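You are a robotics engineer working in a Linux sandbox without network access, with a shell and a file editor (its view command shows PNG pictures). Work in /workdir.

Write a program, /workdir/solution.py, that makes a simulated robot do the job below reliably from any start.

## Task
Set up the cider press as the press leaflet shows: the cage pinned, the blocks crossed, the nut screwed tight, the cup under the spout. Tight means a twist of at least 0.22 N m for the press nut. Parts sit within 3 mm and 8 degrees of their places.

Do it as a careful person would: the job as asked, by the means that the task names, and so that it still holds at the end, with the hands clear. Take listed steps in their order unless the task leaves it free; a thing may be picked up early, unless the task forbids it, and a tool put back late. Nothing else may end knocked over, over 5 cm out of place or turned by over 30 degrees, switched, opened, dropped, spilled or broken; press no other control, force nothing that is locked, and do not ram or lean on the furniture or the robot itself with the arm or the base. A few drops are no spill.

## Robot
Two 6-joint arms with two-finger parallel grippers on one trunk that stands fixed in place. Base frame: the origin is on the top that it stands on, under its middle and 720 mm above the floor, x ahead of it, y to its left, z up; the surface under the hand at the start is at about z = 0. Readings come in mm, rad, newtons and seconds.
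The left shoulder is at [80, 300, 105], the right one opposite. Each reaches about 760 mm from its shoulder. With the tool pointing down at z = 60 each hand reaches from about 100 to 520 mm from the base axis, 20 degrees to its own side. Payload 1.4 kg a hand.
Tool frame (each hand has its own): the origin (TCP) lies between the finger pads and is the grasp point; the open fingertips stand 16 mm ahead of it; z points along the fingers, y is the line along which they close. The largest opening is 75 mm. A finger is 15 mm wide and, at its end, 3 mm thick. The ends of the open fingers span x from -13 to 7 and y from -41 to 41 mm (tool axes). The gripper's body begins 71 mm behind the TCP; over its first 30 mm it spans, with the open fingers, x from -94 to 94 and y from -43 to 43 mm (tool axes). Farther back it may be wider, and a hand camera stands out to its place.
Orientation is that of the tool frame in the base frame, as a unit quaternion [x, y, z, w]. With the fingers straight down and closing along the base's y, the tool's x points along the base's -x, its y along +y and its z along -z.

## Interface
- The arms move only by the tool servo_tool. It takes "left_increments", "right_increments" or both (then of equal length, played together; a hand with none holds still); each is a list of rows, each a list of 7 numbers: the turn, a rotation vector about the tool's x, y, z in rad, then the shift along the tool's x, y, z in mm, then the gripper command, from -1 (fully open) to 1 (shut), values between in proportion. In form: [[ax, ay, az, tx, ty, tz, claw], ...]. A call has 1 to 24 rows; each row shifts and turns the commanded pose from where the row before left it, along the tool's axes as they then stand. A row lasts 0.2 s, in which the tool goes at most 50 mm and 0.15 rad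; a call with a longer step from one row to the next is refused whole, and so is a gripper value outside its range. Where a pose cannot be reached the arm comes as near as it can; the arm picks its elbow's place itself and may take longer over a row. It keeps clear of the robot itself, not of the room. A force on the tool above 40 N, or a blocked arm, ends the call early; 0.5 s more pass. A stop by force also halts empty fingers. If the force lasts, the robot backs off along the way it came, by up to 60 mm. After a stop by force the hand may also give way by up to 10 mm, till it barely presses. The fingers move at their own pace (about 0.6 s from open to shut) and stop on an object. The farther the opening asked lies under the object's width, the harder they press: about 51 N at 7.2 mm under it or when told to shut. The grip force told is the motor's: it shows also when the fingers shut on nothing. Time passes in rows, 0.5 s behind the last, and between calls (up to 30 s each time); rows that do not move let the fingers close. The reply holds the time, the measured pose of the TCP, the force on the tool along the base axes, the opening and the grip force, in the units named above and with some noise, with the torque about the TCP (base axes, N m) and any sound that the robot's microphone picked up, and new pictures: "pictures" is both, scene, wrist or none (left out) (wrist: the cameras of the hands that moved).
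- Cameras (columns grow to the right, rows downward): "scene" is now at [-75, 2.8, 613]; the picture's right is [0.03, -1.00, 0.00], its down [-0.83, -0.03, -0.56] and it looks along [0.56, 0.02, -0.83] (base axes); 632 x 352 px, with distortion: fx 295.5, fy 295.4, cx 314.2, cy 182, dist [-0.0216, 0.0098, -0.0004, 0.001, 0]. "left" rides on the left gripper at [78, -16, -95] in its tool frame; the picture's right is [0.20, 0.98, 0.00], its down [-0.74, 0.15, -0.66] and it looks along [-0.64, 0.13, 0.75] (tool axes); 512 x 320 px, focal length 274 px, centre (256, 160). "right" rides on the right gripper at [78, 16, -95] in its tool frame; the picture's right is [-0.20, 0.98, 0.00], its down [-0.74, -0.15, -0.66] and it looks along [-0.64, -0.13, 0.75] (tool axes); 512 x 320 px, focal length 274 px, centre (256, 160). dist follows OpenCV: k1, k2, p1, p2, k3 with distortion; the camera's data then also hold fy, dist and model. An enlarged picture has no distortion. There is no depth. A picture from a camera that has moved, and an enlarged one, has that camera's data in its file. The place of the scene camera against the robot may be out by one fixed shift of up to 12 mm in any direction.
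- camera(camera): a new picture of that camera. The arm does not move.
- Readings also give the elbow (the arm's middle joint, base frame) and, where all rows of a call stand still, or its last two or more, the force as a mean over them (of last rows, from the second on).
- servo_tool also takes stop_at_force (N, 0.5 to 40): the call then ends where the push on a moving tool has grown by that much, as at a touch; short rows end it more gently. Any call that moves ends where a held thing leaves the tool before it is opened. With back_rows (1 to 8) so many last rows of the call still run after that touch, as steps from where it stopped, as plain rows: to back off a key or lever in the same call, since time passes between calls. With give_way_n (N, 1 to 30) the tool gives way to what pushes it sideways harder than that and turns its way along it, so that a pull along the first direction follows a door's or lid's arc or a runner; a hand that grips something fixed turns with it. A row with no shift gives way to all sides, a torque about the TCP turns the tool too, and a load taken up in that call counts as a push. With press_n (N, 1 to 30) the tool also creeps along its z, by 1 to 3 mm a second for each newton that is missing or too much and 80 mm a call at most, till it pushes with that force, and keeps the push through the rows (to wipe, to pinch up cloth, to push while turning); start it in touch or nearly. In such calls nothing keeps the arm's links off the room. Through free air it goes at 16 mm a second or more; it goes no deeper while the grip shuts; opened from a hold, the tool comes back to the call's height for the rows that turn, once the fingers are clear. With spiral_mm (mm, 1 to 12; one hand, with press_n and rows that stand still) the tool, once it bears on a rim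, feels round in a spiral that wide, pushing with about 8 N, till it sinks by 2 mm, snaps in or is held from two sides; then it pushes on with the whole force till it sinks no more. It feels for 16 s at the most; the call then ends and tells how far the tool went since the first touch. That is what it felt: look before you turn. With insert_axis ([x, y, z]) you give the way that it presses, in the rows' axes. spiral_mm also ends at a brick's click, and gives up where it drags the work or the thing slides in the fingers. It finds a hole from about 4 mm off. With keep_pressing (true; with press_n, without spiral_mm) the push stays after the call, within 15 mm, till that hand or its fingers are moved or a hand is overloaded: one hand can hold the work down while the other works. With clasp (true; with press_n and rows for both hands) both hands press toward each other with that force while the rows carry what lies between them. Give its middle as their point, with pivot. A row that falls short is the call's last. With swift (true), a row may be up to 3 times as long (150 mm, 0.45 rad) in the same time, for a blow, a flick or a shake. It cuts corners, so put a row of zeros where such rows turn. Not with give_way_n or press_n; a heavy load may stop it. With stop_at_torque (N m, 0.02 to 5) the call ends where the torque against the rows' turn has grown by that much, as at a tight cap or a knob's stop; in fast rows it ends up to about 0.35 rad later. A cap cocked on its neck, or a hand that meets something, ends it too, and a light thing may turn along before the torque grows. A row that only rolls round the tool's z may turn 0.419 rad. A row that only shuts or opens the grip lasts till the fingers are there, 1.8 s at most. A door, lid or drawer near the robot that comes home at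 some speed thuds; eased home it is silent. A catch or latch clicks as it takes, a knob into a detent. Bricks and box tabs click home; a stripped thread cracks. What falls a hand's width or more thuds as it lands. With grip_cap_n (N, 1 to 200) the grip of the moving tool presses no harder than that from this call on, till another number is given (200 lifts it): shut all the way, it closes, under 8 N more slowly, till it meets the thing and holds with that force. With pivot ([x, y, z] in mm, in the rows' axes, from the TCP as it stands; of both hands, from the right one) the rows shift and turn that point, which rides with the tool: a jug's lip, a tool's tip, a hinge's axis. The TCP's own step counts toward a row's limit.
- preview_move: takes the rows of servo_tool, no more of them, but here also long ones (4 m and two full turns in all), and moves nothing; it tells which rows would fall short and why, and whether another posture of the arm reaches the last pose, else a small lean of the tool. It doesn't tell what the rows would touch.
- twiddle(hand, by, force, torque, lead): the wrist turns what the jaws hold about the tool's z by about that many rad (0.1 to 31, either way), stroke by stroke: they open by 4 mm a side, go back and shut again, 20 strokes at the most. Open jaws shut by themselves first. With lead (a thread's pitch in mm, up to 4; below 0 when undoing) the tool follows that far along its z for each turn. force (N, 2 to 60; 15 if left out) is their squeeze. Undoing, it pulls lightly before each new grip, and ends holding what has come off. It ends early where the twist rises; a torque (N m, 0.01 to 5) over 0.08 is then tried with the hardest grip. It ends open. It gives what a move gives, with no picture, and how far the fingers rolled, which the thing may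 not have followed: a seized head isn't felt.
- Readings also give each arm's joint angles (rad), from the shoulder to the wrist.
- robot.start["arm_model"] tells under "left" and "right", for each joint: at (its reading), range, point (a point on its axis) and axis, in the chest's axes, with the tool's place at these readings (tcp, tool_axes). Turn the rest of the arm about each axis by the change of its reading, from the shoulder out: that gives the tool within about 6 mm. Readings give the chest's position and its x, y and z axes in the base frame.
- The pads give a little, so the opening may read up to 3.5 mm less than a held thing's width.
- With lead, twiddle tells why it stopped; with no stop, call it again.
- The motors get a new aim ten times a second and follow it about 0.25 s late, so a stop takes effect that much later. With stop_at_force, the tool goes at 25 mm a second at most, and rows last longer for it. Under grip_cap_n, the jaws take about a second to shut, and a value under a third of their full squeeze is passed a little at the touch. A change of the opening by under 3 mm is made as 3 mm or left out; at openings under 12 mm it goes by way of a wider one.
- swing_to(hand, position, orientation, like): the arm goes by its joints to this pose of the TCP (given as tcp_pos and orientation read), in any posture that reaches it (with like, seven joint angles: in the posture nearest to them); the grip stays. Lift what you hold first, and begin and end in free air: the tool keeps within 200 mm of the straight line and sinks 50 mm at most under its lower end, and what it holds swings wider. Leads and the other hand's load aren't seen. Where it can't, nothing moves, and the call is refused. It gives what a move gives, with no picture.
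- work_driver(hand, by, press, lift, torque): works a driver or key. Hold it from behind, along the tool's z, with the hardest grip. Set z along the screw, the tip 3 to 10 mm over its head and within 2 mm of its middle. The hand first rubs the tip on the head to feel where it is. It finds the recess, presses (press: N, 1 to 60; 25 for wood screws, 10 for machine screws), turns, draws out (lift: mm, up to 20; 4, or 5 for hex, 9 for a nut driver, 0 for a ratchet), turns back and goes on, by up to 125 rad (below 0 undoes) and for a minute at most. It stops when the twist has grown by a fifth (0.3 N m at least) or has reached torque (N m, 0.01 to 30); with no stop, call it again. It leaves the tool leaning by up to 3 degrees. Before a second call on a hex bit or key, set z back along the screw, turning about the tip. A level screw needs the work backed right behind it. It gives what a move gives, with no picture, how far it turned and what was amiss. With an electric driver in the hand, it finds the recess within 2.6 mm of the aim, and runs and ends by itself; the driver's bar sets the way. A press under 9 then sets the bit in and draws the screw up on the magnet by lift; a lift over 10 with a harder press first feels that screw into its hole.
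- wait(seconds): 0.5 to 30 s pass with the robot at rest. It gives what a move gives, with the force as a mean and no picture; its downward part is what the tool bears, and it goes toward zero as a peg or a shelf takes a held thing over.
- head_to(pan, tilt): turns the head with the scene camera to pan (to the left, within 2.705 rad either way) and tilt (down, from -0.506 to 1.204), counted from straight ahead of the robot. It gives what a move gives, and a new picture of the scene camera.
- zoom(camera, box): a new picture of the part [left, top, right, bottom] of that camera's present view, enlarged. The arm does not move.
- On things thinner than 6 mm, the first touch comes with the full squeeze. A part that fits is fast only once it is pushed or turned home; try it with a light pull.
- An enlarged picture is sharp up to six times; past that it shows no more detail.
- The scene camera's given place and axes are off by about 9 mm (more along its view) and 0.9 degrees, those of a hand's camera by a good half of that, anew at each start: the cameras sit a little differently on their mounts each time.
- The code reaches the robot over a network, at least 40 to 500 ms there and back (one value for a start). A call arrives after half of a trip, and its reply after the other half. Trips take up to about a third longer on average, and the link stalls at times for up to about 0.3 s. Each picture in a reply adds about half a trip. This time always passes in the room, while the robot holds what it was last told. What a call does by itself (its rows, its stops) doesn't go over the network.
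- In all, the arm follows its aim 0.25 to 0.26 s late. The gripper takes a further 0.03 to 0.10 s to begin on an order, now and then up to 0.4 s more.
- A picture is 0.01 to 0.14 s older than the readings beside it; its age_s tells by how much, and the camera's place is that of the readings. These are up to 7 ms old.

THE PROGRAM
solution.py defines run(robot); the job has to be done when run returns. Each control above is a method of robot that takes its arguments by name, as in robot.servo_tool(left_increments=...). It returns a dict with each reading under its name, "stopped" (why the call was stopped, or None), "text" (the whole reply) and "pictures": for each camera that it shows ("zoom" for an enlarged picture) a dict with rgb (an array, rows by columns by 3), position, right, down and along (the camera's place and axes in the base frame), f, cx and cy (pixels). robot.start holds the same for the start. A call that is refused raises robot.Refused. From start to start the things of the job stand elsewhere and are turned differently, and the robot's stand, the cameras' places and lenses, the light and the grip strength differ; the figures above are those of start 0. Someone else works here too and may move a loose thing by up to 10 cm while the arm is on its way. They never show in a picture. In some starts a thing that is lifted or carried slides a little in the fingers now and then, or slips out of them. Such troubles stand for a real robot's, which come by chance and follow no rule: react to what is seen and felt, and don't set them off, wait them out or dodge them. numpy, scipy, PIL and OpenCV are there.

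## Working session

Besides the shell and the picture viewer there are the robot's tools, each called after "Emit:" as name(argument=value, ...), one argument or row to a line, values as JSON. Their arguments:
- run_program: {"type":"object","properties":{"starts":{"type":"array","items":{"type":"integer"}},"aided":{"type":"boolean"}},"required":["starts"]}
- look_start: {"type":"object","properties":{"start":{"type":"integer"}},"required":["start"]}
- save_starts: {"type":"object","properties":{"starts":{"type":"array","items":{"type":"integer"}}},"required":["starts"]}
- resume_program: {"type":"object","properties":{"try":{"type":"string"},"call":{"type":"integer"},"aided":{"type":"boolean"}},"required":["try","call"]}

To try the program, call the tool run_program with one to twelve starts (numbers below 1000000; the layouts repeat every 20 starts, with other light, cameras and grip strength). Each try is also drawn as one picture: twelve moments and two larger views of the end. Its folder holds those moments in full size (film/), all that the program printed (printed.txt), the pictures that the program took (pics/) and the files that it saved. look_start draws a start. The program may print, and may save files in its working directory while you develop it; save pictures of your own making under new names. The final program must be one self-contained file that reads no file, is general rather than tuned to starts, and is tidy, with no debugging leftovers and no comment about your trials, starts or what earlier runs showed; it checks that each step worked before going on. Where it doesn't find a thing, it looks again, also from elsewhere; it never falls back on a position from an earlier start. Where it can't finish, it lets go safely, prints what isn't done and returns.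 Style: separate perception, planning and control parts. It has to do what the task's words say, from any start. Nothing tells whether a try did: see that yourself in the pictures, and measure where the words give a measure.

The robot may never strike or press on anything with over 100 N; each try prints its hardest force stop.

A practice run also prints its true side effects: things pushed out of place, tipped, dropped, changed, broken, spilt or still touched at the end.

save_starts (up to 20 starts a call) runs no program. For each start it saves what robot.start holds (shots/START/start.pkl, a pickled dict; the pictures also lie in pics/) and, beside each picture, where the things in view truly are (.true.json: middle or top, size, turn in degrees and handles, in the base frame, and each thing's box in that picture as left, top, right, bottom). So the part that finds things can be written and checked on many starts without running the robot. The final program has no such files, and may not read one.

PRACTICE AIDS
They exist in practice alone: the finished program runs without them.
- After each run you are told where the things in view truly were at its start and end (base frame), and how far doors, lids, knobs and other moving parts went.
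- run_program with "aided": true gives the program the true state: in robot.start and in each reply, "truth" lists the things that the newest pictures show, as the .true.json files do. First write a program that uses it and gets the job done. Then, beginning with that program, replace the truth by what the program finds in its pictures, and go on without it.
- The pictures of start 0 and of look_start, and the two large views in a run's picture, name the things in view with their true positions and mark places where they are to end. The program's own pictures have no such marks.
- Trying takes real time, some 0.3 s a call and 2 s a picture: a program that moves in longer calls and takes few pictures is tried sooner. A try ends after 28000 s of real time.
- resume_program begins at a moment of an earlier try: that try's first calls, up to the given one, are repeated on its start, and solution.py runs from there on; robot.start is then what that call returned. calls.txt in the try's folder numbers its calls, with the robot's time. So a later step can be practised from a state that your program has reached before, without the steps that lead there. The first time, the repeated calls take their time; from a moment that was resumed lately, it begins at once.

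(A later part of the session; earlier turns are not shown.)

```bash
cd /workdir; cat src/a_geometry.py src/b_shapes.py
```

```text
"""Sets up the cider press as its leaflet shows.

The file has these parts: geometry, shapes, perception, planning, control and the job itself.
Lengths are in mm and angles in rad. A pose is a 4 x 4 matrix; a twist is (shift, turn).
"""
import functools
import itertools
import math

import cv2
import numpy as np
from scipy.spatial import ConvexHull
from scipy.spatial.transform import Rotation

# ======================================================================================
# Geometry and arm kinematics
# ======================================================================================

SIDE = {"left": 1, "right": -1}
JOINT_LOW = np.array([-2.583, -1.535, 0.035, -1.535, 0.035, -2.059])
JOINT_HIGH = np.array([3.019, 2.059, 3.054, 1.535, 3.106, 2.059])
UPPER_ARM, FOREARM, FOREARM_BEND, WRIST = 264.0, 252.24, 0.2402, 74.0
TCP_FROM_WRIST = np.array([44.0, 0.0, 166.2])
UP = np.array([0.0, 0.0, 1.0])


def rot(vector):
    return cv2.Rodrigues(np.array(vector, float))[0]


def rotvec(R):
    return Rotation.from_matrix(R).as_rotvec()


def rx(a):
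    c, s = math.cos(a), math.sin(a)
    return np.array([[1, 0, 0], [0, c, -s], [0, s, c]])


def ry(a):
    c, s = math.cos(a), math.sin(a)
    return np.array([[c, 0, s], [0, 1, 0], [-s, 0, c]])


def rz(a):
    c, s = math.cos(a), math.sin(a)
    return np.array([[c, -s, 0], [s, c, 0], [0, 0, 1]])


def pose(p=(0, 0, 0), R=None):
    T = np.eye(4)
    T[:3, 3] = p
    if R is not None:
        T[:3, :3] = R
    return T


def inv(T):
    return pose(-T[:3, :3].T @ T[:3, 3], T[:3, :3].T)


def apply(T, points):
    return np.asarray(points, float) @ T[:3, :3].T + T[:3, 3]


def unit(v):
    v = np.asarray(v, float)
    return v / (np.linalg.norm(v, axis=-1, keepdims=True) + 1e-12)


def norm(v):
    return float(np.linalg.norm(v))


def skew(v):
    return np.array([[0, -v[2], v[1]], [v[2], 0, -v[0]], [-v[1], v[0], 0]])


def wrap(a):
    return (a + np.pi) % (2 * np.pi) - np.pi


def moved(T, twist):
    """The pose after a twist in its own axes."""
    return T @ pose(twist[:3], rot(twist[3:]))


def twist_between(A, B):
    D = inv(A) @ B
    return np.concatenate([D[:3, 3], rotvec(D[:3, :3])])


def shifted(T, shift):
    """The pose after a shift along the base axes."""
    return pose(T[:3, 3] + shift, T[:3, :3])


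def adjoint(T):
    """Takes a twist in the axes of T to one about the origin of T's parent frame."""
    A = np.zeros((6, 6))
    A[:3, :3] = A[3:, 3:] = T[:3, :3]
    A[:3, 3:] = skew(T[:3, 3]) @ T[:3, :3]
    return A


def heading(T):
    return math.atan2(T[1, 0], T[0, 0])


def tilt(T):
    return math.acos(np.clip(T[2, 2], -1, 1))


def tool_pose(p, yaw=0.0, lean=0.0):
    """Fingers down, leaning by `lean` toward the heading `yaw`; the camera is on the near side."""
    return pose(p, rz(yaw) @ ry(np.pi - lean))


def link_frames(hand, q):
    """The frames of the six joints and of the tool."""
    s = SIDE[hand]
    frames = [pose([60, 300 * s, 105], rz(-s * q[0]))]
    for p, R in (([20, 0, 0], ry(q[1])), ([0, 0, UPPER_ARM], ry(q[2])), ([-60, 0, 245], ry(q[3])),
                 ([0, 0, WRIST], rx(-s * (q[4] - np.pi / 2))), ([0, 0, 0], rz(-s * q[5])), (TCP_FROM_WRIST, None)):
        frames.append(frames[-1] @ pose(p, R))
    return frames


def joint_twists(hand, frames):
    """6 x 6: the twist about the base origin that each joint gives per rad."""
    s = SIDE[hand]
    axes = np.array([F[:3, k] * sign for F, k, sign in zip(frames, (2, 1, 1, 1, 0, 2), (-s, 1, 1, 1, -s, -s))])
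    return np.vstack([np.cross([F[:3, 3] for F in frames[:6]], axes).T, axes.T])


def forward(hand, q):
    return link_frames(hand, q)[-1]


def inverse(hand, T):
    """The joint angles (elbow up) for a tool pose, or None beyond the arm's length."""
    s = SIDE[hand]
    wrist = T[:3, 3] - T[:3, :3] @ TCP_FROM_WRIST - [60, 300 * s, 105]
    swing = math.atan2(wrist[1], wrist[0])
    R = rz(-swing) @ T[:3, :3]
    pitch = math.atan2(R[0, 2], R[2, 2])
    pitch += 2 * np.pi * (pitch < -1)
    out = math.hypot(wrist[0], wrist[1]) - 20 - WRIST * math.sin(pitch)
    high = wrist[2] - WRIST * math.cos(pitch)
    cosine = (out ** 2 + high ** 2 - UPPER_ARM ** 2 - FOREARM ** 2) / (2 * UPPER_ARM * FOREARM)
    if abs(cosine) > 1:
        return None
    bend = math.acos(cosine)
    shoulder = math.atan2(out, high) - math.atan2(FOREARM * math.sin(bend), UPPER_ARM + FOREARM * cosine)
    elbow = bend + FOREARM_BEND
    return np.array([-s * swing, shoulder, elbow, pitch - shoulder - elbow,
                     np.pi / 2 + s * math.asin(max(-1, min(1, R[1, 2]))), -s * math.atan2(R[1, 0], R[1, 1])])


def joint_room(q):
    """How far a posture is from the joints' ends and from the stretched arm."""
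    if q is None:
        return -1.0
    return min((q - JOINT_LOW).min(), (JOINT_HIGH - q).min(), q[2] - FOREARM_BEND - 0.25)


# ======================================================================================
# Shapes: the edges that a camera sees of a thing, and the convex solids that it fills
# ======================================================================================

PLAIN, DARK, RED = 0, 1, 2  # how a face differs from what lies behind its outline


def spread_over(lengths, spacing):
    """Evenly spaced marks on a chain of edges: the edge of each and its share of that edge."""
    ends = np.cumsum(lengths)
    marks = np.arange(spacing / 2, lengths.sum() - 1e-6, spacing)
    k = np.searchsorted(ends, marks)
    return k, 1 - (ends[k] - marks) / lengths[k]


def levers(points):
    """How far the points reach from each axis."""
    return np.sqrt(((points ** 2).sum(1)[:, None] - points ** 2).max(0))


class Solids:
    """Convex solids as arrays of corners and of face planes; each has a ball round it and a wanted slack."""

    def __init__(self, corners, planes, centres, radii, slack):
        self.corners, self.planes, self.centres, self.radii, self.slack = corners, planes, centres, radii, slack

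    @staticmethod
    def padded(arrays, axis):
        size = max(a.shape[axis] for a in arrays)
        return [np.take(a, np.arange(size) % a.shape[axis], axis) for a in arrays]

    @staticmethod
    def around(clouds, slack):
        planes = [np.unique(ConvexHull(c).equations.round(4), axis=0) for c in clouds]
        centres = np.array([(c.min(0) + c.max(0)) / 2 for c in clouds])
        radii = np.array([np.linalg.norm(c - m, axis=1).max() for c, m in zip(clouds, centres)])
        return Solids(np.array(Solids.padded(clouds, 0)), np.array(Solids.padded(planes, 0)), centres, radii,
                      np.array(slack, float))

    @staticmethod
    def joined(parts):
        return Solids(np.vstack(Solids.padded([p.corners for p in parts], 1)),
                      np.vstack(Solids.padded([p.planes for p in parts], 1)), np.vstack([p.centres for p in parts]),
                      np.hstack([p.radii for p in parts]), np.hstack([p.slack for p in parts]))

    def at(self, T):
        return Solids(apply(T, self.corners), self.planes @ inv(T), apply(T, self.centres), self.radii, self.slack)

    def gap_to(self, other, most=30.0):
        """A lower bound of the free distance between the two sets, less their slack; `most` at the most."""
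        slack = self.slack[:, None] + other.slack
        apart = np.linalg.norm(self.centres[:, None] - other.centres, axis=-1) - self.radii[:, None] - other.radii
        i, k = np.nonzero(apart - slack < most)
        mine, theirs = self.planes[i], other.planes[k]
        gaps = ((theirs[..., :3] @ self.corners[i].transpose(0, 2, 1)).min(2) + theirs[..., 3]).max(1) - slack[i, k]
        near = gaps < most
        back = (mine[near, :, :3] @ other.corners[k[near]].transpose(0, 2, 1)).min(2) + mine[near, :, 3]
        return np.maximum(gaps[near], back.max(1) - slack[i, k][near]).min(initial=most)

    def hide(self, points, eye_at, margin=0.0):
        """Which points these solids, grown by the margin, hide from the eye."""
        rays = points - eye_at
        along = rays @ (self.centres - eye_at).T
        length = (rays ** 2).sum(1)[:, None]
        share = np.clip(along / length, 0, 1)
        miss = ((self.centres - eye_at) ** 2).sum(1) - 2 * share * along + share ** 2 * length
        ray, solid = np.nonzero(miss < (self.radii + max(margin, 0)) ** 2)
        height = (self.planes[..., :3] @ eye_at + self.planes[..., 3] - margin)[solid]
        rate = (self.planes[solid, :, :3] @ rays[ray, :, None])[..., 0]
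        cut = -height / np.where(abs(rate) < 1e-9, 1e-9, rate)
        enter, leave = np.where(rate < 0, cut, 0).max(1), np.where(rate >= 0, cut, 1).min(1)
        result = np.zeros(len(points), bool)
        result[ray[np.maximum(enter, 0) < np.minimum(leave, 1)]] = True
        return result

    def top_under(self, points):
        """The height of the highest solid under or over each point, and 0 where there is none."""
        side = self.planes[..., :2] @ points[:, :2].T + self.planes[..., 3:]
        rise = self.planes[..., 2:3]
        cut = -side / np.where(abs(rise) < 1e-6, 1e-6, rise)
        top, foot = np.where(rise > -1e-6, cut, np.inf).min(1), np.where(rise > -1e-6, -np.inf, cut).max(1)
        return np.where(top > foot, top, 0).max(0)


class Shape:
    def __init__(self):
        self.rows, self.clouds, self.slack = [], [], []

    def edge(self, a, b, n1, n2, weight=1.0, look=PLAIN, smooth=False):
        """An edge between faces with these normals. A smooth one shows only as an outline."""
        self.rows.append([*a, *b, *unit(n1), *unit(n2), weight, look, smooth])

    def solid(self, corners, slack=0.0):
        self.clouds.append(np.array(corners, float))
        self.slack.append(slack)

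    def brick(self, xs, ys, zs, slack=0.0):
        self.solid(list(itertools.product(xs, ys, zs)), slack)

    def cylinder(self, r, z0, z1, at=(0, 0), r1=None, slack=0.0):
        sides = 16 if r > 40 else 10
        self.solid([[at[0] + radius * math.cos(a), at[1] + radius * math.sin(a), z]
                    for a in np.arange(sides) * 2 * np.pi / sides for radius, z in ((r, z0), (r1 or r, z1))], slack)

    def prism(self, outline, z0, z1, at=np.eye(4), weights=(0.3, 1, 1), look=PLAIN, bevel=0.0, solid=True, skip=()):
        """An anticlockwise outline drawn up from z0 to z1; weights are for foot, upright and top edges."""
        P = np.array([[x, y, 0.0] for x, y in outline])
        sides = unit(np.cross(np.roll(P, -1, 0) - P, UP))

        def add(a, b, n1, n2, weight, smooth=False):
            inward = -bevel * (n1 + n2) * (not smooth)
            if weight:
                self.edge(*apply(at, [a + inward, b + inward]), at[:3, :3] @ n1, at[:3, :3] @ n2, weight, look, smooth)

        for i in set(range(len(P))) - set(skip):
            a, b = P[i], P[(i + 1) % len(P)]
            add(a + z0 * UP, b + z0 * UP, sides[i], -UP, weights[0])
            add(a + z0 * UP, a + z1 * UP, sides[i - 1], sides[i], weights[1], sides[i - 1] @ sides[i] > 0.9)
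            add(a + z1 * UP, b + z1 * UP, sides[i], UP, weights[2])
        if solid:
            self.solid(apply(at, np.vstack([P + z0 * UP, P + z1 * UP])))

    def box(self, x0, x1, y0, y1, z0, z1, **style):
        self.prism([(x0, y0), (x1, y0), (x1, y1), (x0, y1)], z0, z1, **style)

    def lathe(self, profile, at=(0, 0), look=PLAIN, arc=(0, 2 * np.pi), steps=32, outline=1.0):
        """The edges of a turned body. The profile (radius, z, weight of that rim) runs out, up and in again."""
        P = np.array(profile, float)
        angles = np.linspace(*arc, steps + 1)
        along = np.diff(P[:, :2], axis=0)
        normals = unit(np.stack([along[:, 1], -along[:, 0]], 1))
        half = (angles[1] - angles[0]) / 2

        def turned(r, z, a):
            return np.array([r * math.cos(a), r * math.sin(a), z])

        centre = np.array([*at, 0.0])
        for a, b in zip(angles, angles[1:]):
            for i, (r, z, weight) in enumerate(P):
                if 0 < i < len(P) - 1 and weight:
                    mean = r * (1 + half ** 2 / 3)
                    self.edge(centre + turned(mean, z, a), centre + turned(mean, z, b),
                              turned(*normals[i - 1], a + half), turned(*normals[i], a + half), weight, look)
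                if i < len(P) - 1 and outline and normals[i, 0] > 0.6 and abs(along[i, 1]) > 3.5:
                    self.edge(centre + turned(r, z, a), centre + turned(*P[i + 1, :2], a),
                              turned(*normals[i], a - half), turned(*normals[i], a + half), outline, look, True)

    def finish(self):
        self.rows = rows = np.array(self.rows, float).reshape(-1, 15)
        self.a, self.b, self.n1, self.n2 = (rows[:, i:i + 3] for i in (0, 3, 6, 9))
        self.weight, self.look, self.smooth = rows[:, 12], rows[:, 13].astype(int), rows[:, 14] > 0
        self.solids = Solids.around(self.clouds, self.slack)
        every = np.vstack(self.clouds)
        self.hull = every[ConvexHull(every).vertices]
        self.centre = (every.min(0) + every.max(0)) / 2
        self.radius = np.linalg.norm(every - self.centre, axis=1).max()
        self.levers = levers(every - self.centre)
        k, share = spread_over(np.linalg.norm(self.b - self.a, axis=1), 4.0)
        self.skin = np.vstack([self.hull, self.a[k] + share[:, None] * (self.b - self.a)[k]])
        return self


class Group:
    """Several shapes, each at its pose, taken as one."""

    def __init__(self, members):
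        self.a, self.b = (np.vstack([apply(T, getattr(s, end)) for s, T in members]) for end in "ab")
        self.n1, self.n2 = (np.vstack([getattr(s, n) @ T[:3, :3].T for s, T in members]) for n in ("n1", "n2"))
        self.weight, self.look, self.smooth = (np.hstack([getattr(s, name) for s, _ in members])
                                               for name in ("weight", "look", "smooth"))
        self.solids = Solids.joined([s.solids.at(T) for s, T in members])
        self.centre = self.a.mean(0)
        self.radius = np.linalg.norm(self.a - self.centre, axis=1).max()
        self.levers = levers(self.a - self.centre)


FLOOR, POMACE, SPINDLE_TOP = 50.5, 108.2, 209.0
EYE_X, LOW_EYE, HIGH_EYE, PIN_SHAFT, KNOB_Y = 86.8, (40.7, 55.3), (57.2, 72.3), 39.1, 34.0
BOARD_TOP, TIP = 10.0, 16.0
PAD = np.array([1.0, 0.0, 12.0])  # the middle of the pads' grip, in tool axes


def spout_shape(s):
    for y in (9.1, -12):
        s.box(-125, -101, y, y + 2.9, 45.2, 58.5, look=RED, weights=(1, 1, 1), skip=(1,))
    s.box(-125, -101, -9.1, 9.1, 45.2, FLOOR, look=RED, weights=(1, 0, 1), skip=(0, 1, 2))
    return s.finish()


def press_shape():
    """The spindle is the z axis and the spout points along -x."""
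    s = Shape()
    s.lathe([(0, 45, 0), (99.9, 45, 0.7), (101, 60.35, 0.7), (99.35, 63.1, 0.6), (95.9, 60.8, 0.5), (95.2, FLOOR, 0),
             (0, FLOOR, 0)], look=RED, arc=(-3.017, 3.017), steps=40)
    s.cylinder(98, 0, 50, r1=99)
    for a in np.radians(np.arange(-150, 151, 30)):
        s.solid([[r * math.cos(a + b), r * math.sin(a + b), z]
                 for b in (-0.25, 0.25) for r in (99.5, 101) for z in (50, 60.5)], slack=2)
    s.lathe([(90, FLOOR, 0), (63.2, FLOOR, 0.7), (63.2, 104, 1), (59.1, POMACE, 0.5), (0, POMACE, 0)], steps=40)
    s.cylinder(63.2, FLOOR, 104)
    s.cylinder(63.2, 104, POMACE, r1=59.1)
    s.lathe([(0, POMACE, 0), (5.6, POMACE, 0), (5.6, 203, 0), (3.85, SPINDLE_TOP, 1), (0, SPINDLE_TOP, 0)], steps=24)
    s.cylinder(5.6, POMACE, 203, slack=1)
    s.cylinder(5.6, 203, SPINDLE_TOP, r1=3.85, slack=2)
    return spout_shape(s)


def eyes_shape(s, eye_foot, eye_top):
    for side in (1, -1):
        s.lathe([(0, eye_foot, 0), (8.14, eye_foot, 1), (8.14, eye_top, 1), (5.05, eye_top, 0.5), (4, eye_top - 1.5, 0)],
                at=(side * EYE_X, 0), look=DARK, steps=20)
        s.cylinder(8.14, eye_foot, eye_top, (side * EYE_X, 0))
        s.solid([[side * x, y, z] for x, y in ((77, 4), (74, 21), (92, 7), (85, 3)) for z in (eye_foot, eye_top)])
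    return s.finish()


def half_shape(eye_foot, eye_top):
    """The cage's axis is the z axis, the staves stand at y > 0 and the eyes lie on the x axis."""
    s = Shape()
    for a in np.radians(np.arange(10, 180, 20)):
        s.box(65.25, 75.27, -9.84, 9.84, 0, 85, at=pose(R=rz(a)), weights=(0.3, 0.6, 1), bevel=0.3)
    angles = np.linspace(0.02, np.pi - 0.02, 19)
    rim = np.column_stack([np.cos(angles), np.sin(angles), 0 * angles])
    for foot, top in ((10, 23.5), (50, 63.6)):
        for a, b in zip(rim, rim[1:]):
            s.edge(76.7 * a + foot * UP, 76.7 * b + foot * UP, a + b, -UP, 1, DARK, True)
            s.edge(75.2 * a + top * UP, 75.2 * b + top * UP, a + b, 0.02 * UP - a - b, 1, DARK, True)
        for a in np.radians(np.arange(20, 170, 20)):
            s.solid([[r * math.cos(a + b), r * math.sin(a + b), z]
                     for b in (-0.175, 0.175) for r in (75.5, 77.2) for z in (foot, top)])
    return eyes_shape(s, eye_foot, eye_top)


def pin_shape():
    s = Shape()
    s.lathe([(0, 53.3, 0), (8.5, 53.3, 1), (8.5, 68.45, 1), (7, 70, 1), (0, 70, 0)], steps=20)
    s.lathe([(0, PIN_SHAFT, 0), (6.65, PIN_SHAFT, 1), (6.65, 53.3, 0), (0, 53.3, 0)], steps=20)
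    s.lathe([(0, 0, 0), (2, 0, 0.7), (3.16, 2.5, 0), (3.16, PIN_SHAFT, 0), (0, PIN_SHAFT, 0)], steps=20)
    s.cylinder(8.5, 53.3, 69.3)
    s.cylinder(6.65, PIN_SHAFT, 53.3)
    s.cylinder(3.16, 0, PIN_SHAFT, r1=3.2)
    return s.finish()


def lid_shape():
    """The straight side runs along the x axis; the knob stands at y > 0."""
    s = Shape()
    arc = [(62.46 * math.cos(a), 62.46 * math.sin(a)) for a in np.linspace(0.0152, np.pi - 0.0152, 21)]
    notch = [(-7.9, 0.95), (-7.9, 7.9), (7.9, 7.9), (7.9, 0.95)]
    s.prism(arc + notch, 0, 11.1, weights=(0.5, 1, 1), solid=False)
    for piece in (arc[:10] + notch[3:], arc[11:] + notch[:1], arc[9:12] + notch[1:3]):
        s.solid([[x, y, z] for x, y in piece for z in (0, 11.1)])
    s.lathe([(20, 11.1, 0), (7.45, 11.1, 0.7), (7.45, 28.6, 1), (6.34, 31, 0.6), (0, 31, 0)], at=(0, KNOB_Y), steps=20)
    s.cylinder(7.45, 11.1, 29.2, (0, KNOB_Y))
    return s.finish()


def block_shape():
    s = Shape()
    s.box(-44, 44, -11, 11, 0, 22, weights=(0.5, 1, 1), bevel=0.3)
    return s.finish()


def plate_shape():
    s = Shape()
    s.box(-45, 45, -24, 24, 0, 12, weights=(0.7, 1, 1), bevel=0.3, look=RED)
    s.lathe([(20, 12, 0), (7, 12, 1), (7, 0, 0)], steps=20)
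    return s.finish()


def washer_shape():
    s = Shape()
    s.lathe([(0, 0.4, 0), (17.44, 0.4, 0.6), (17.44, 9.7, 1), (7.3, 9.7, 1), (7.3, 0, 0)], steps=24)
    s.cylinder(17.6, 0, 10)
    return s.finish()


def nut_shape():
    """The wings lie along the x axis."""
    s = Shape()
    s.lathe([(0, 0.4, 0), (15.44, 0.4, 0.6), (15.44, 25.1, 1), (6, 25.1, 0.7), (6, 0, 0)], steps=24, look=DARK)
    s.cylinder(15.6, 0, 25.5)
    for a in (0, np.pi):
        s.box(15, 40, -4.8, 4.8, 11.25, 22.3, at=pose(R=rz(a)), weights=(1, 1, 1), look=DARK, bevel=0.3, skip=(3,))
    return s.finish()


def cup_shape():
    s = Shape()
    s.lathe([(0, 0.2, 0), (22.8, 0.2, 0.2), (26.1, 4.6, 0.4), (27.9, 38, 0.7), (25.1, 38, 1), (25, 3.3, 0.6), (0, 3.3, 0)],
            steps=24, outline=0.6)
    s.cylinder(24, 0, 3)
    for a in np.arange(10) * np.pi / 5:
        s.solid([[r * math.cos(a + b), r * math.sin(a + b), z] for b in (-0.315, 0.315)
                 for r, z in ((25.9, 3), (26.6, 3), (26, 38), (28.2, 38))], slack=0.5)
    return s.finish()


def cage_board_shape():
    s = Shape()
    s.box(-124.5, 124.5, -149.5, 149.5, 0, BOARD_TOP, weights=(0.5, 0, 1))
    for at in PIN_HOLDERS:
        s.lathe([(20, BOARD_TOP, 0), (10.9, BOARD_TOP, 0.5), (10.9, 43.1, 1), (5, 44, 0)], at=at, steps=16)
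        s.cylinder(10.9, BOARD_TOP, 43.5, at)
    return s.finish()


def block_board_shape():
    s = Shape()
    s.box(-139.5, 139.5, -134.5, 134.5, 0, BOARD_TOP, weights=(0.5, 0, 1))
    for y in (54.5, 114.5):
        s.box(83, 138.4, y - 3.8, y + 3.8, BOARD_TOP, 17, weights=(1, 2, 2))
    return s.finish()


def leaflet_shape():
    s = Shape()
    s.box(0, 1.5, -211, 211, 0, 302.5, at=pose([-96, 0, 3.6], ry(0.527)), weights=(1, 1, 1), solid=False)
    s.box(-94, 97.6, -211, 211, 0, 1.5, weights=(0, 0, 1))
    s.solid([[x, y, z] for x, z in ((-96, 3.6), (56, 265), (58, 263), (50, 3.6)) for y in (-211, 211)], slack=4)
    return s.finish()


def finger_shape(side):
    """In tool axes, with the gripper shut. The sections are z, front x, inner y, outer y and back x."""
    s = Shape()
    sections = [(TIP, 6.7, 0.27, 2.83, -4), (2.4, 7.1, 0.17, 5.04, -16.1), (-11.8, 7.25, 1.05, 7.53, -29.1),
                (-32, 7.5, 2.28, 15.8, -47.5), (-46, 7.4, 3.1, 21.8, -60.1)]
    rings = [np.array([[front, side * inner, z], [front, side * outer, z], [back, side * outer, z], [back, side * inner, z]])
             for z, front, inner, outer, back in sections]
    for n, (A, B) in enumerate(zip(rings, rings[1:])):
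        faces = [side * np.cross(B[k] - A[(k + 1) % 4], B[(k + 1) % 4] - A[k]) for k in range(4)]
        for k in range(4):
            s.edge(A[k], B[k], faces[k - 1], faces[k], 1, DARK, True)
            if n == 0:
                s.edge(A[k], A[(k + 1) % 4], faces[k], UP, 2, DARK, True)
        s.solid(np.vstack([A, B]), slack=(0, 0.5, 1.5, 2)[n])
    s.solid([[x, side * y, z] for x, z in ((7.5, -46), (7.5, -70), (-93, -70), (-93, -47), (-55, -38))
             for y in (3, 27)], slack=3)
    return s.finish()


def palm_solids(hand):
    """In tool axes: the finger rails, the motor, and the camera on its stalk."""
    s = Shape()
    s.brick((-94, 8), (-45, 45), (-62, -90), slack=3)
    s.cylinder(30, -145, -90, (-44, 0), slack=4)
    s.brick((-20, 85), sorted((6 * SIDE[hand], -22 * SIDE[hand])), (-113, -128), slack=5)
    s.brick((74, 108), sorted((SIDE[hand], -33 * SIDE[hand])), (-97, -130), slack=5)
    return s.finish().solids


def link_solids():
    """The solids that ride with each of the first five joints, in that joint's frame."""
    links = [Shape() for _ in range(5)]
    links[0].brick((-38, 55), (-42, 42), (-60, 36), slack=5)
    links[1].brick((-26, 26), (-30, 30), (30, 200), slack=8)
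    links[1].brick((-36, 36), (-46, 46), (185, 300), slack=8)
    links[2].brick((-88, 20), (-36, 36), (-30, 75), slack=8)
    links[2].brick((-84, -36), (-26, 26), (75, 210), slack=8)
    links[2].brick((-92, -28), (-38, 38), (200, 277), slack=8)
    links[3].brick((-85, 34), (-38, 38), (0, 104), slack=6)
    links[4].brick((-42, 42), (-33, 33), (-32, 30), slack=6)
    return [s.finish().solids for s in links]


def stand_solids():
    """The feet of both arms and the column of the head."""
    s = Shape()
    for y in (300, -300):
        s.brick((22, 98), (y - 101, y + 101), (0, 5), slack=2)
        s.brick((22, 98), (y - 40, y + 40), (0, 60), slack=4)
    s.cylinder(50, 0, 20, slack=5)
    s.solid([[x + dx, y, z] for x, z in ((0, 0), (-110, 480)) for dx in (-45, 35) for y in (-40, 40)], slack=10)
    return s.finish().solids


PIN_HOLDERS = ((-94.5, -109.5), (-39.5, -109.5))
FINGERS = {side: finger_shape(side) for side in (1, -1)}
PALMS = {hand: palm_solids(hand) for hand in SIDE}
LINKS = link_solids()
STAND = stand_solids()


def fingers_shape(gap):
    return Group([(FINGERS[side], pose([0, side * gap / 2, 0])) for side in (1, -1)])


@functools.lru_cache(64)
def gripper_solids(hand, gap):
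    return Solids.joined([fingers_shape(gap).solids, PALMS[hand]])


def arm_solids(hand, q):
    return Solids.joined([link.at(F) for link, F in zip(LINKS, link_frames(hand, q))])


class Kind:
    """A sort of thing.

    folds: how often it looks the same in a full turn (0: it is round); lean: how far it may tilt on a board's edge;
    mark: the edges that tell it from a look-alike; colour: a test on its brightness, redness and yellowness
    against its surroundings; cell and contrast: how coarsely it is searched for.
    """

    def __init__(self, name, shape, folds=1, count=1, lean=0.0, mark=None, colour=None, cell=3.0, contrast=0.05):
        self.name, self.shape, self.folds, self.count, self.lean = name, shape, folds, count, lean
        self.mark, self.colour, self.cell, self.contrast = mark, colour, cell, contrast


PRESS = Kind("press", press_shape(), mark=spout_shape(Shape()))
LEAFLET = Kind("leaflet", leaflet_shape(), colour=lambda b, r, y: b - r - y > 0.3, cell=6.0, contrast=0.25)
LOW_HALF = Kind("low-eyed half", half_shape(*LOW_EYE), lean=0.3, mark=eyes_shape(Shape(), *LOW_EYE))
HIGH_HALF = Kind("high-eyed half", half_shape(*HIGH_EYE), lean=0.3, mark=eyes_shape(Shape(), *HIGH_EYE))
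PIN = Kind("pin", pin_shape(), folds=0, count=2, colour=lambda b, r, y: math.hypot(r, y) > 0.15)
LID = Kind("lid", lid_shape(), count=2, lean=0.2)
BLOCK = Kind("block", block_shape(), folds=2, count=4, lean=0.26, colour=lambda b, r, y: abs(r) > 0.08)
PLATE = Kind("plate", plate_shape(), folds=2, lean=0.3, colour=lambda b, r, y: r > 0.3)
WASHER = Kind("washer", washer_shape(), folds=0, lean=0.65, colour=lambda b, r, y: math.hypot(r, y) > 0.15)
NUT = Kind("nut", nut_shape(), folds=2, lean=0.5, colour=lambda b, r, y: b < -0.25)
CUP = Kind("cup", cup_shape(), folds=0, lean=0.45)
CAGE_BOARD = Kind("cage board", cage_board_shape())
BLOCK_BOARD = Kind("block board", block_board_shape())
HALVES, BOARDS = (HIGH_HALF, LOW_HALF), (CAGE_BOARD, BLOCK_BOARD)
PARTS = HALVES + (PLATE, NUT, CUP, BLOCK, LID, WASHER, PIN)
KINDS = (PRESS, LEAFLET) + PARTS + BOARDS
```

```bash
cd /workdir; cat src/c_vision.py src/d_search.py
```

```text
# ======================================================================================
# Perception: edges of shapes in pictures
# ======================================================================================

class Picture:
    """A picture without distortion, as smoothed channels of brightness, redness and yellowness."""

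    def __init__(self, data, camera):
        self.camera, self.rgb = camera, np.asarray(data["rgb"])
        self.f, self.middle = float(data["f"]), np.array([data["cx"], data["cy"]], float) - 0.5
        self.height, self.width = self.rgb.shape[:2]
        u, _, v = np.linalg.svd(np.array([data["right"], data["down"], data["along"]], float).T)
        self.told = pose(data["position"], u @ v)
        logs = np.log(cv2.GaussianBlur(self.rgb.astype(np.float32), (0, 0), 0.7) + 25)
        self.channels = cv2.transform(logs, np.array([[0.35, 0.45, 0.2], [1.5, -1.5, 0], [0, 1, -1]], np.float32))

    def project(self, eye, points):
        local = (np.asarray(points, float) - eye[:3, 3]) @ eye[:3, :3]
        depth = np.maximum(local[..., 2], 1.0)
        return local[..., :2] / depth[..., None] * self.f + self.middle, depth

    def rays(self, eye, pixels):
        flat = (np.asarray(pixels, float) - self.middle) / self.f
        return np.concatenate([flat, np.ones(flat.shape[:-1] + (1,))], -1) @ eye[:3, :3].T

    def holds(self, pixels, border=2):
        return ((pixels > border) & (pixels < [self.width - 1 - border, self.height - 1 - border])).all(-1)

    def steps_across(self, pixels, normals, looks, reach):
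        """Edge strength (0 to 1) at each whole pixel of offset along the normals, and the exact offsets."""
        across = np.arange(-reach - 3, reach + 4)
        tangents = normals[:, ::-1] * [1, -1]
        strip = 0
        for side in (-1.5, 0, 1.5):
            at = (pixels + side * tangents)[:, None] + across[None, :, None] * normals[:, None]
            strip = strip + cv2.remap(self.channels, at.astype(np.float32), None, cv2.INTER_LINEAR,
                                      borderMode=cv2.BORDER_REPLICATE) / 3
        step = strip[:, 2:] - strip[:, :-2]
        size = np.sqrt((step ** 2).sum(-1))
        wrong = ((looks == DARK)[:, None] & (step[..., 0] < 0)) | ((looks == RED)[:, None] & (step[..., 1] > 0))
        size = np.where(wrong, 0.2 * size, size)
        before, here, after = size[:, 1:-3], size[:, 2:-2], size[:, 3:-1]
        sharp = np.maximum(here - 0.25 * (size[:, :-4] + size[:, 4:]), 0) ** 2
        strength = np.where((here >= before) & (here > after), sharp / (sharp + 0.045 ** 2), 0) * (0.75 + 0.25 * here / (here + 0.3))
        return strength, across[3:-3] + 0.5 * (before - after) / np.minimum(before - 2 * here + after, -1e-6).clip(max=-1e-6)


def merged_picture(parts):
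    """One picture from enlarged parts of the same view; later parts cover earlier ones."""
    f = max(part["f"] for part in parts)
    base, grow = parts[0], f / parts[0]["f"]
    size = np.round(np.array(base["rgb"].shape[1::-1]) * grow).astype(int)
    middle = np.array([base["cx"], base["cy"]]) * grow
    rgb = np.zeros((size[1], size[0], 3), np.uint8)
    for part in parts:
        scale = f / part["f"]
        corner = middle - 0.5 - scale * (np.array([part["cx"], part["cy"]]) - 0.5)
        cv2.warpAffine(np.ascontiguousarray(part["rgb"]), np.column_stack([scale * np.eye(2), corner]), tuple(size),
                       rgb, cv2.INTER_CUBIC, cv2.BORDER_TRANSPARENT)
    return Picture({**base, "rgb": rgb, "f": f, "cx": middle[0], "cy": middle[1]}, "scene")


def shown_edges(shape, eye_at):
    """Which edges face an eye at this place in the shape's frame, and which are outlines."""
    toward = unit(eye_at - (shape.a + shape.b) / 2)
    facing1, facing2 = (toward * shape.n1).sum(1), (toward * shape.n2).sum(1)
    outline = (facing1 > 0) != (facing2 > 0)
    return np.nonzero(outline | (~shape.smooth & (np.minimum(facing1, facing2) > 0.08)))[0], outline


class Samples:
    """Points along the edges of a shape that a picture should show."""

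    def __init__(self, shape, T, picture, eye, blockers=(), most=260):
        eye_local = apply(inv(T), eye[:3, 3])
        shown, outline = shown_edges(shape, eye_local)
        (a, depth_a), (b, depth_b) = (picture.project(eye, apply(T, p[shown])) for p in (shape.a, shape.b))
        ahead = np.minimum(depth_a, depth_b) > 15
        outside = ((np.maximum(a, b) < 0) | (np.minimum(a, b) > [picture.width, picture.height])).any(1)
        lengths = np.linalg.norm(b - a, axis=1) * ahead
        whole, lengths = lengths.sum(), lengths * ~outside
        self.spacing = max(3.0, lengths.sum() / (1.6 * most))
        k, share = spread_over(lengths, self.spacing)
        index = shown[k]
        local = shape.a[index] + share[:, None] * (shape.b - shape.a)[index]
        points = apply(T, local)
        pixels, depth = picture.project(eye, points)
        outward = (shape.n1 + shape.n2)[index]
        keep = picture.holds(pixels)
        self.framed = keep.sum() * self.spacing / max(whole, 1.0)
        keep[keep] = ~shape.solids.hide(local[keep], eye_local, -0.6)
        self.in_view = keep.sum()
        for solids, margin in blockers:
            keep[keep] = ~solids.hide(points[keep], eye[:3, 3], margin)
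        normals = unit((b - a)[k][:, ::-1] * [1, -1])
        beyond = picture.project(eye, apply(T, local + 0.2 * outward))[0] - pixels
        normals *= np.where((beyond * normals).sum(1) < 0, -1, 1)[:, None]
        self.index, self.share, self.local, self.points = index[keep], share[keep], local[keep], points[keep]
        self.pixels, self.depth, self.normals = pixels[keep], depth[keep], normals[keep]
        self.outline = outline[self.index]
        self.look = np.where(self.outline, shape.look[self.index], PLAIN)
        self.weight = shape.weight[self.index] * np.where(self.outline, 1, 0.6)
        self.scale = picture.f / self.depth
        flat = (self.pixels - picture.middle) / picture.f
        pull = np.column_stack([self.normals, -(self.normals * flat).sum(1)]) * self.scale[:, None] @ eye[:3, :3].T
        self.jacobian = np.hstack([pull, np.cross(self.points, pull)])

    def __len__(self):
        return len(self.index)

    def tint(self, picture):
        """The usual step of each channel from outside the outline to inside it."""
        spots, across = self.pixels[self.outline], (self.scale[:, None] * self.normals)[self.outline]
        if not len(spots):
            return np.zeros(3)
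        inside, outside = (cv2.remap(picture.channels, at[None].astype(np.float32), None, cv2.INTER_LINEAR)[0]
                           for at in (spots - 3 * across, spots + 10 * across))
        return np.median(inside - outside, axis=0)


def edge_maps(channels, spread, floor=0.05):
    """Eight maps, one for each direction of the edge normal, of how near such an edge lies."""
    gx, gy = (cv2.Sobel(channels, cv2.CV_32F, *d, scale=0.25) for d in ((1, 0), (0, 1)))
    xx, yy, xy = (gx * gx).sum(-1), (gy * gy).sum(-1), (gx * gy).sum(-1)
    size, angle = np.sqrt(xx + yy), 0.5 * np.arctan2(2 * xy, xx - yy)
    sharp = np.maximum(size - cv2.GaussianBlur(size, (0, 0), 2.5), 0) ** 2
    strength = sharp / (sharp + (floor / 2) ** 2)
    sector = np.round(angle * 16 / np.pi).astype(np.int8) % 16
    kernel = cv2.getStructuringElement(cv2.MORPH_ELLIPSE, (2 * spread + 1,) * 2)
    maps = []
    for k in range(8):
        share = np.roll(np.array([1, 0.9, 0.35] + [0] * 11 + [0.35, 0.9], np.float32), 2 * k)
        near = cv2.GaussianBlur(cv2.dilate(strength * share[sector], kernel), (0, 0), 0.7 * spread)
        maps.append(near - 0.5 * cv2.blur(near, (10 * spread + 1,) * 2))
    return maps


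def sectors(normals):
    return np.round(np.arctan2(normals[:, 1], normals[:, 0]) * 8 / np.pi).astype(int) % 8


def peaks(score, count, apart):
    """The best few maxima of a map as (value, column, row)."""
    score, found = score.copy(), []
    for _ in range(count):
        _, value, _, (x, y) = cv2.minMaxLoc(score)
        found.append((value, x, y))
        cv2.circle(score, (x, y), apart, -9, -1)
    return found


def likely_shifts(picture, samples, shift_cov, slack):
    """Shifts in the picture that lay the samples on edges; `slack` is the misfit left after shifting."""
    shrink = float(np.clip(slack / 1.5, 1, 4))
    reach = int(min(3.2 * math.sqrt(np.linalg.eigvalsh(shift_cov)[1]), 260) / shrink) + 2
    spots = samples.pixels / shrink
    corner = np.floor(spots.min(0)) - reach
    size = (np.ceil(spots.max(0)) - corner).astype(int) + reach + 2
    source = picture.channels if shrink < 1.3 else cv2.GaussianBlur(picture.channels, (0, 0), 0.4 * shrink)
    patch = cv2.warpAffine(source, np.array([[shrink, 0, corner[0] * shrink], [0, shrink, corner[1] * shrink]]),
                           tuple(size), flags=cv2.WARP_INVERSE_MAP | cv2.INTER_LINEAR, borderMode=cv2.BORDER_REPLICATE)
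    maps, span = edge_maps(patch, 1 if slack < 1.5 else 2), 2 * reach + 1
    score = np.zeros((span, span), np.float32)
    for (x, y), k, weight in zip(np.round(spots - corner).astype(int) - reach, sectors(samples.normals), samples.weight):
        score += weight * maps[k][y:y + span, x:x + span]
    shifts = np.stack(np.meshgrid(*[np.arange(-reach, reach + 1) * shrink] * 2), -1)
    far = ((shifts @ np.linalg.inv(shift_cov)) * shifts).sum(-1)
    best = peaks((score / samples.weight.sum() - 0.004 * far).astype(np.float32), 3, 4)
    return [shifts[y, x] for value, x, y in best if value >= best[0][0] - 0.08]


class Fit:
    """Where a picture shows a shape. Twists are the shape's, against the eye, in the shape's own axes."""

    SCATTER = np.vstack([np.zeros(6), np.random.default_rng(0).normal(size=(39, 6))])

    def __init__(self, shape, T, picture, eye, cov, blockers=(), shifts=True):
        self.shape, self.prior, self.picture, self.eye, self.blockers = shape, T, picture, eye, blockers
        self.cov, self.stiffness = cov, np.linalg.inv(cov + 1e-10 * np.eye(6))
        self.pose, self.twist, self.match, self.seen, self.score = T, np.zeros(6), 0.0, 0.0, -1.0
        self.samples = samples = Samples(shape, T, picture, eye, blockers)
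        if len(samples) < 10:
            return
        starts = self.starts(samples) if shifts else [(np.zeros(6), cov)]
        tries = [self.refine(start, spread, 40) for start, spread in starts]
        tries = [t for t in tries if t]
        result = max(tries, key=lambda t: t["score"]) if tries else None
        for reach in (5, 3):
            result = result and self.refine(result["twist"], result["cov"] * 30, 8 if reach > 3 else 1, reach)
        if result:
            self.__dict__.update(result)

    def starts(self, samples):
        J = samples.jacobian @ adjoint(self.prior)
        if np.sqrt(((J @ self.cov) * J).sum(1)).mean() < 3.5:
            return [(np.zeros(6), self.cov)]
        middle, step = samples.local.mean(0), np.diag([0.1] * 3 + [0.001] * 3)
        here = self.picture.project(self.eye, apply(self.prior, middle))[0]
        A = np.array([(self.picture.project(self.eye, apply(moved(self.prior, d), middle))[0] - here) / d.sum()
                      for d in step]).T
        shift_cov = A @ self.cov @ A.T + 4 * np.eye(2)
        gain = self.cov @ A.T @ np.linalg.inv(shift_cov)
        left = self.cov - gain @ A @ self.cov
        slack = math.sqrt(max(((J @ left) * J).sum(1).mean() - 3.5, 0.5))
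        return [(gain @ shift, left) for shift in likely_shifts(self.picture, samples, shift_cov, slack)]

    def refine(self, start, spread, count, reach=None):
        """Draws `count` scattered guesses onto the nearest edges and keeps the best."""
        T = moved(self.prior, start)
        samples = Samples(self.shape, T, self.picture, self.eye, self.blockers)
        if len(samples) < 10:
            return None
        J = samples.jacobian @ adjoint(T)
        values, vectors = np.linalg.eigh(spread)
        guesses = self.SCATTER[:count] @ (vectors * np.sqrt(values.clip(0))).T
        sigma = np.sqrt(((J @ spread) * J).sum(1).mean())
        reach = reach or int(np.clip(3 * sigma + 2, 4, 36))
        strength, offset = self.picture.steps_across(samples.pixels, samples.normals, samples.look, reach)
        order = np.argsort(-strength, axis=1)[:, :2 + reach // 5]
        strength, offset = (np.take_along_axis(v, order, 1).astype(np.float32) for v in (strength, offset))
        noise = np.hypot(0.45, 0.22 * samples.scale)
        trust = samples.weight * np.minimum(samples.spacing / samples.scale / 6, 1) / noise ** 2
        outer = (J[:, :, None] * J[:, None]).reshape(-1, 36)
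        for widening in np.geomspace(max(reach / 6, 0.8), 0.3, 7 if count > 1 else 4):
            width = np.hypot(widening, 1.5 * noise).astype(np.float32)
            miss = (offset - (guesses @ J.T).astype(np.float32)[..., None]) / width[:, None]
            pull = strength ** 2 * np.exp(-0.5 * miss ** 2)
            total = pull.sum(-1)
            weight = trust * total / (total + 0.3)
            information = (weight @ outer).reshape(-1, 6, 6)
            drive = (weight * (pull * offset).sum(-1) / (total + 1e-9)) @ J
            guesses = np.linalg.solve(information + self.stiffness, (drive - self.stiffness @ start)[..., None])[..., 0]
        miss = (offset - (guesses @ J.T)[..., None]) / (2 * noise[:, None])
        hit = (strength * np.exp(-0.5 * miss ** 2)).max(-1)
        match = hit @ samples.weight / samples.weight.sum()
        far = (((start + guesses) @ self.stiffness) * (start + guesses)).sum(1)
        score = match - 0.003 * far
        k = score.argmax()
        found = moved(T, guesses[k])
        return {"pose": found, "twist": twist_between(self.prior, found), "match": match[k], "score": score[k],
                "far": far[k], "information": information[k], "drive": drive[k] + information[k] @ start,
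                "cov": np.linalg.inv(information[k] + self.stiffness), "samples": samples, "hit": hit[k],
                "seen": len(samples) / max(samples.in_view, 1)}


def mark_shows(kind, T, picture, eye, blockers):
    """How strongly the edges that tell a kind from its look-alikes show at this pose."""
    samples = Samples(kind.mark, T, picture, eye, [(kind.shape.solids.at(T), -0.8), *blockers], most=80)
    if len(samples) < 6:
        return 0.35
    strength = picture.steps_across(samples.pixels, samples.normals, samples.look, 1 + int(samples.scale.mean()))[0]
    return strength.max(1) @ samples.weight / samples.weight.sum()


# ======================================================================================
# Perception: searching the table for a shape
# ======================================================================================

TEMPLATE_POINTS, EDGE_LEVELS = 42, 6


@functools.lru_cache(None)
def template(shape, direction):
    """Points on the edges that show from a direction, about the shape's centre, and the edges' directions."""
    toward = unit(direction)
    eye_at = shape.centre + 700 * toward
    shown, outline = shown_edges(shape, eye_at)
    along = (shape.b - shape.a)[shown]
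    lengths = np.linalg.norm(np.cross(along, toward), axis=1) * (shape.weight * np.where(outline, 1, 0.6))[shown]
    k, share = spread_over(lengths, lengths.sum() / 160)
    points = shape.a[shown[k]] + share[:, None] * along[k]
    seen = np.nonzero(~shape.solids.hide(points, eye_at, -0.6))[0]
    chosen = seen[np.linspace(0, len(seen) - 1, TEMPLATE_POINTS).astype(int)]
    return points[chosen] - shape.centre, along[k[chosen]]


class TopView:
    """A picture's edges, laid on level planes over a box of the table; arrays are indexed by x, then y."""

    def __init__(self, picture, eye, box, cell, contrast):
        self.picture, self.eye, self.eye_at, self.cell, self.box = picture, eye, eye[:3, 3], cell, np.array(box, float)
        self.cells = ((self.box[1] - self.box[0]) / cell).astype(int) + 1
        self.rim = 52 if cell < 4 else 40
        corner, size = self.box[0] - self.rim * cell, self.cells + 2 * self.rim
        heights = np.arange(0, min(45 * cell, 0.55 * self.eye_at[2]) + cell, cell)
        spots = corner + cell * np.arange(size.max())[:, None]
        spots = [self.eye_at[:2] + (spots - self.eye_at[:2]) * self.eye_at[2] / (self.eye_at[2] - z) for z in heights]
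        ends = np.array([s[n, [0, 1]] for s in (spots[0], spots[-1]) for n in (0, size - 1)])
        origin, fine = np.maximum(ends.min(0), corner - 200), cell / 2
        self.size = tuple(((np.minimum(ends.max(0), corner + size * cell + 200) - origin) / fine).astype(int)[::-1])
        self.index = [[np.round((s[:size[a], a] - origin[a]) / fine).astype(int) for a in (0, 1)] for s in spots]
        lens = np.array([[picture.f, 0, picture.middle[0]], [0, picture.f, picture.middle[1]], [0, 0, 1]])
        self.to_picture = lens @ eye[:3, :3].T @ np.column_stack([[0, fine, 0], [fine, 0, 0], [*origin, 0] - self.eye_at])
        blur = 0.3 * fine * picture.f / norm([*self.box.mean(0), 0] - self.eye_at)
        flat = self.flattened(cv2.GaussianBlur(picture.channels, (0, 0), blur), cv2.BORDER_REPLICATE)
        maps = [np.clip(m * EDGE_LEVELS / 0.85 + 1.2, 0, EDGE_LEVELS).astype(np.uint8) for m in edge_maps(flat, 2, contrast)]
        self.layers = np.array([[m.take(i, 0, mode="clip").take(k, 1, mode="clip") for m in maps] for i, k in self.index])

    def flattened(self, image, border):
        return cv2.warpPerspective(image, self.to_picture, self.size, borderMode=border,
                                   flags=cv2.WARP_INVERSE_MAP | cv2.INTER_LINEAR)

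    def erase(self, solids):
        """Lets what these solids cover in the picture count neither for nor against a shape."""
        free = np.ones((self.picture.height, self.picture.width), np.uint8)
        for pixels, depth in zip(*self.picture.project(self.eye, solids.corners)):
            if depth.min() > 20:
                outline = cv2.convexHull(pixels.astype(np.int32))
                cv2.fillConvexPoly(free, outline, 0)
                cv2.polylines(free, [outline], True, 0, 5)
        free = self.flattened(free, cv2.BORDER_CONSTANT)
        for layer, (i, k) in zip(self.layers, self.index):
            keep = free.take(i, 0, mode="clip").take(k, 1, mode="clip")
            layer *= keep
            layer += 2 - 2 * keep

    def search(self, shape, turns, count):
        """The likeliest few poses of a shape that touches the table in one of these orientations."""
        heights = [-((shape.hull - shape.centre) @ R[2]).min() for R in turns]
        tiles = np.ceil(self.cells * self.cell / max(0.42 * self.eye_at[2], 100)).astype(int)
        cuts = [np.linspace(0, cells, n + 1).astype(int) for cells, n in zip(self.cells, tiles)]
        found = []
        for (i0, i1), (k0, k1) in itertools.product(*(zip(c, c[1:]) for c in cuts)):
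            windows = np.lib.stride_tricks.sliding_window_view(self.layers, (i1 - i0, k1 - k0), (2, 3))
            middle = self.box[0] + self.cell * np.array([i0 + i1, k0 + k1]) / 2
            for R, z in zip(turns, heights):
                toward = unit(self.eye_at - [*middle, z])
                points, along = (v @ R.T for v in template(shape, tuple(np.round(4 * toward @ R))))
                along = along[:, :2] - along[:, 2:] * toward[:2] / toward[2]
                i, k = np.round(points[:, :2] / self.cell).astype(int).clip(-self.rim, self.rim).T + self.rim
                layer = np.round((points[:, 2] + z) / self.cell).astype(int).clip(0, len(windows) - 1)
                score = windows[layer, sectors(along * [1, -1]), i + i0, k + k0].sum(0, dtype=np.uint8)
                for value, k, i in peaks(score, 1 if len(turns) > 3 else 3, 4):
                    found.append((value, np.array([*(self.box[0] + self.cell * np.array([i + i0, k + k0])), z]), R))
        poses = []
        for _, centre, R in sorted(found, key=lambda f: -f[0])[:60 * count]:
            T = pose(centre - R @ shape.centre, R)
            moves = [np.linalg.norm(apply(T - other, shape.hull), axis=1).max() for other in poses]
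            if min(moves, default=np.inf) > 0.17 * shape.radius + 8 and sum(m < shape.radius for m in moves) < 3:
                poses.append(T)
            if len(poses) == count:
                break
        return poses


@functools.lru_cache(None)
def orientations(kind, tilted):
    """The ways that a thing of this kind may stand: level, or tilted by a board's edge."""
    fineness = kind.cell * (3.2 if tilted else 2.2) / kind.shape.levers[2]
    count = math.ceil(2 * np.pi / kind.folds / fineness) if kind.folds else 1
    yaws = [rz(2 * np.pi * n / count / max(kind.folds, 1)) for n in range(count)]
    if not tilted:
        return [R for R in yaws if kind is not LEAFLET or R[0, 0] > 0.5]
    rings = round(kind.lean / max(0.14, 5 / kind.shape.radius))
    return [rot(kind.lean * ring / (rings + 0.3) * rz(a)[0]) @ R for ring in range(1, rings + 1)
            for a in np.arange(6 * ring) * np.pi / (3 * ring) for R in yaws]


def variances(shift, turn):
    return np.diag(np.concatenate([np.broadcast_to(shift, 3), np.broadcast_to(turn, 3)]) ** 2.0)


def about(centre, cov):
    """The covariance of a pose's twist, from that of a twist about a point of it."""
    A = adjoint(pose(centre))
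    return A @ cov @ A.T


def sighting_cov(shape, T, eye, across, along, turn):
    """A covariance that is wide along the line of sight."""
    ray = unit(apply(inv(T), eye[:3, 3]) - shape.centre)
    cov = variances(across, turn)
    cov[:3, :3] += along ** 2 * np.outer(ray, ray)
    return about(shape.centre, cov)


class Finder:
    """Searches one picture for things, over a box of the table."""

    def __init__(self, picture, eye, box, blockers):
        self.picture, self.eye, self.box, self.blockers, self.views = picture, eye, box, list(blockers), {}

    def view(self, kind):
        key = (kind.cell, kind.contrast)
        if key not in self.views:
            self.views[key] = TopView(self.picture, self.eye, self.box, *key)
            self.views[key].erase(Solids.joined([solids for solids, _ in self.blockers]))
        return self.views[key]

    def explain(self, solids):
        self.blockers.append((solids, -0.3))
        for view in self.views.values():
            view.erase(solids)

    def fit(self, kind, T):
        """The fit near a pose, with its evidence: the match, lowered where little shows or the colour is wrong."""
        turn = 0.02 + 3.5 / kind.shape.radius if kind in PARTS else [0.01, 0.01, 0.03]
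        cov = sighting_cov(kind.shape, T, self.eye, 3 if kind in PARTS else 5, 12, turn)
        fit = Fit(kind.shape, T, self.picture, self.eye, cov, self.blockers, shifts=False)
        fit.evidence = fit.score * min(1.0, 0.5 + 0.75 * fit.seen * min(1.0, fit.samples.framed + 0.3))
        if fit.match and kind.colour and not kind.colour(*fit.samples.tint(self.picture)):
            fit.evidence *= 0.7
        if kind.lean and tilt(fit.pose) < 1:
            fit.evidence -= 0.07 * (tilt(fit.pose) / kind.lean) ** 2
        return fit

    def mark(self, kind, T):
        return mark_shows(kind, T, self.picture, self.eye, self.blockers)

    def best(self, kind, known, tilted):
        """The best fit of a kind, apart from those at the known places."""
        fit = self.best_of(kind, known, orientations(kind, False))
        if tilted and kind.lean and fit.evidence < 0.68:
            fit = max(fit, self.best_of(kind, known, orientations(kind, True)), key=lambda f: f.evidence)
        fits = [fit]
        if kind in BOARDS:
            fits += [self.fit(kind, fit.pose @ pose(R=rz(n * np.pi / 2))) for n in (1, 2, 3)]
        elif kind is PRESS:
            turned = [fit.pose @ pose(R=rz(a)) for a in np.radians(np.arange(0, 360, 2))]
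            fits = [self.fit(kind, max(turned, key=lambda T: self.mark(kind, T)))]
        return max(fits, key=lambda f: f.evidence)

    def best_of(self, kind, known, turns):
        fits = [self.fit(kind, T) for T in self.view(kind).search(kind.shape, turns, 14 if kind in BOARDS else 7)]
        for fit, place in itertools.product(fits, known):
            centre = apply(fit.pose, kind.shape.centre)
            if norm(np.cross(unit(centre - self.eye[:3, 3]), place - centre)) < 14:
                fit.evidence = 0.0
        return max(fits, key=lambda f: f.evidence)
```

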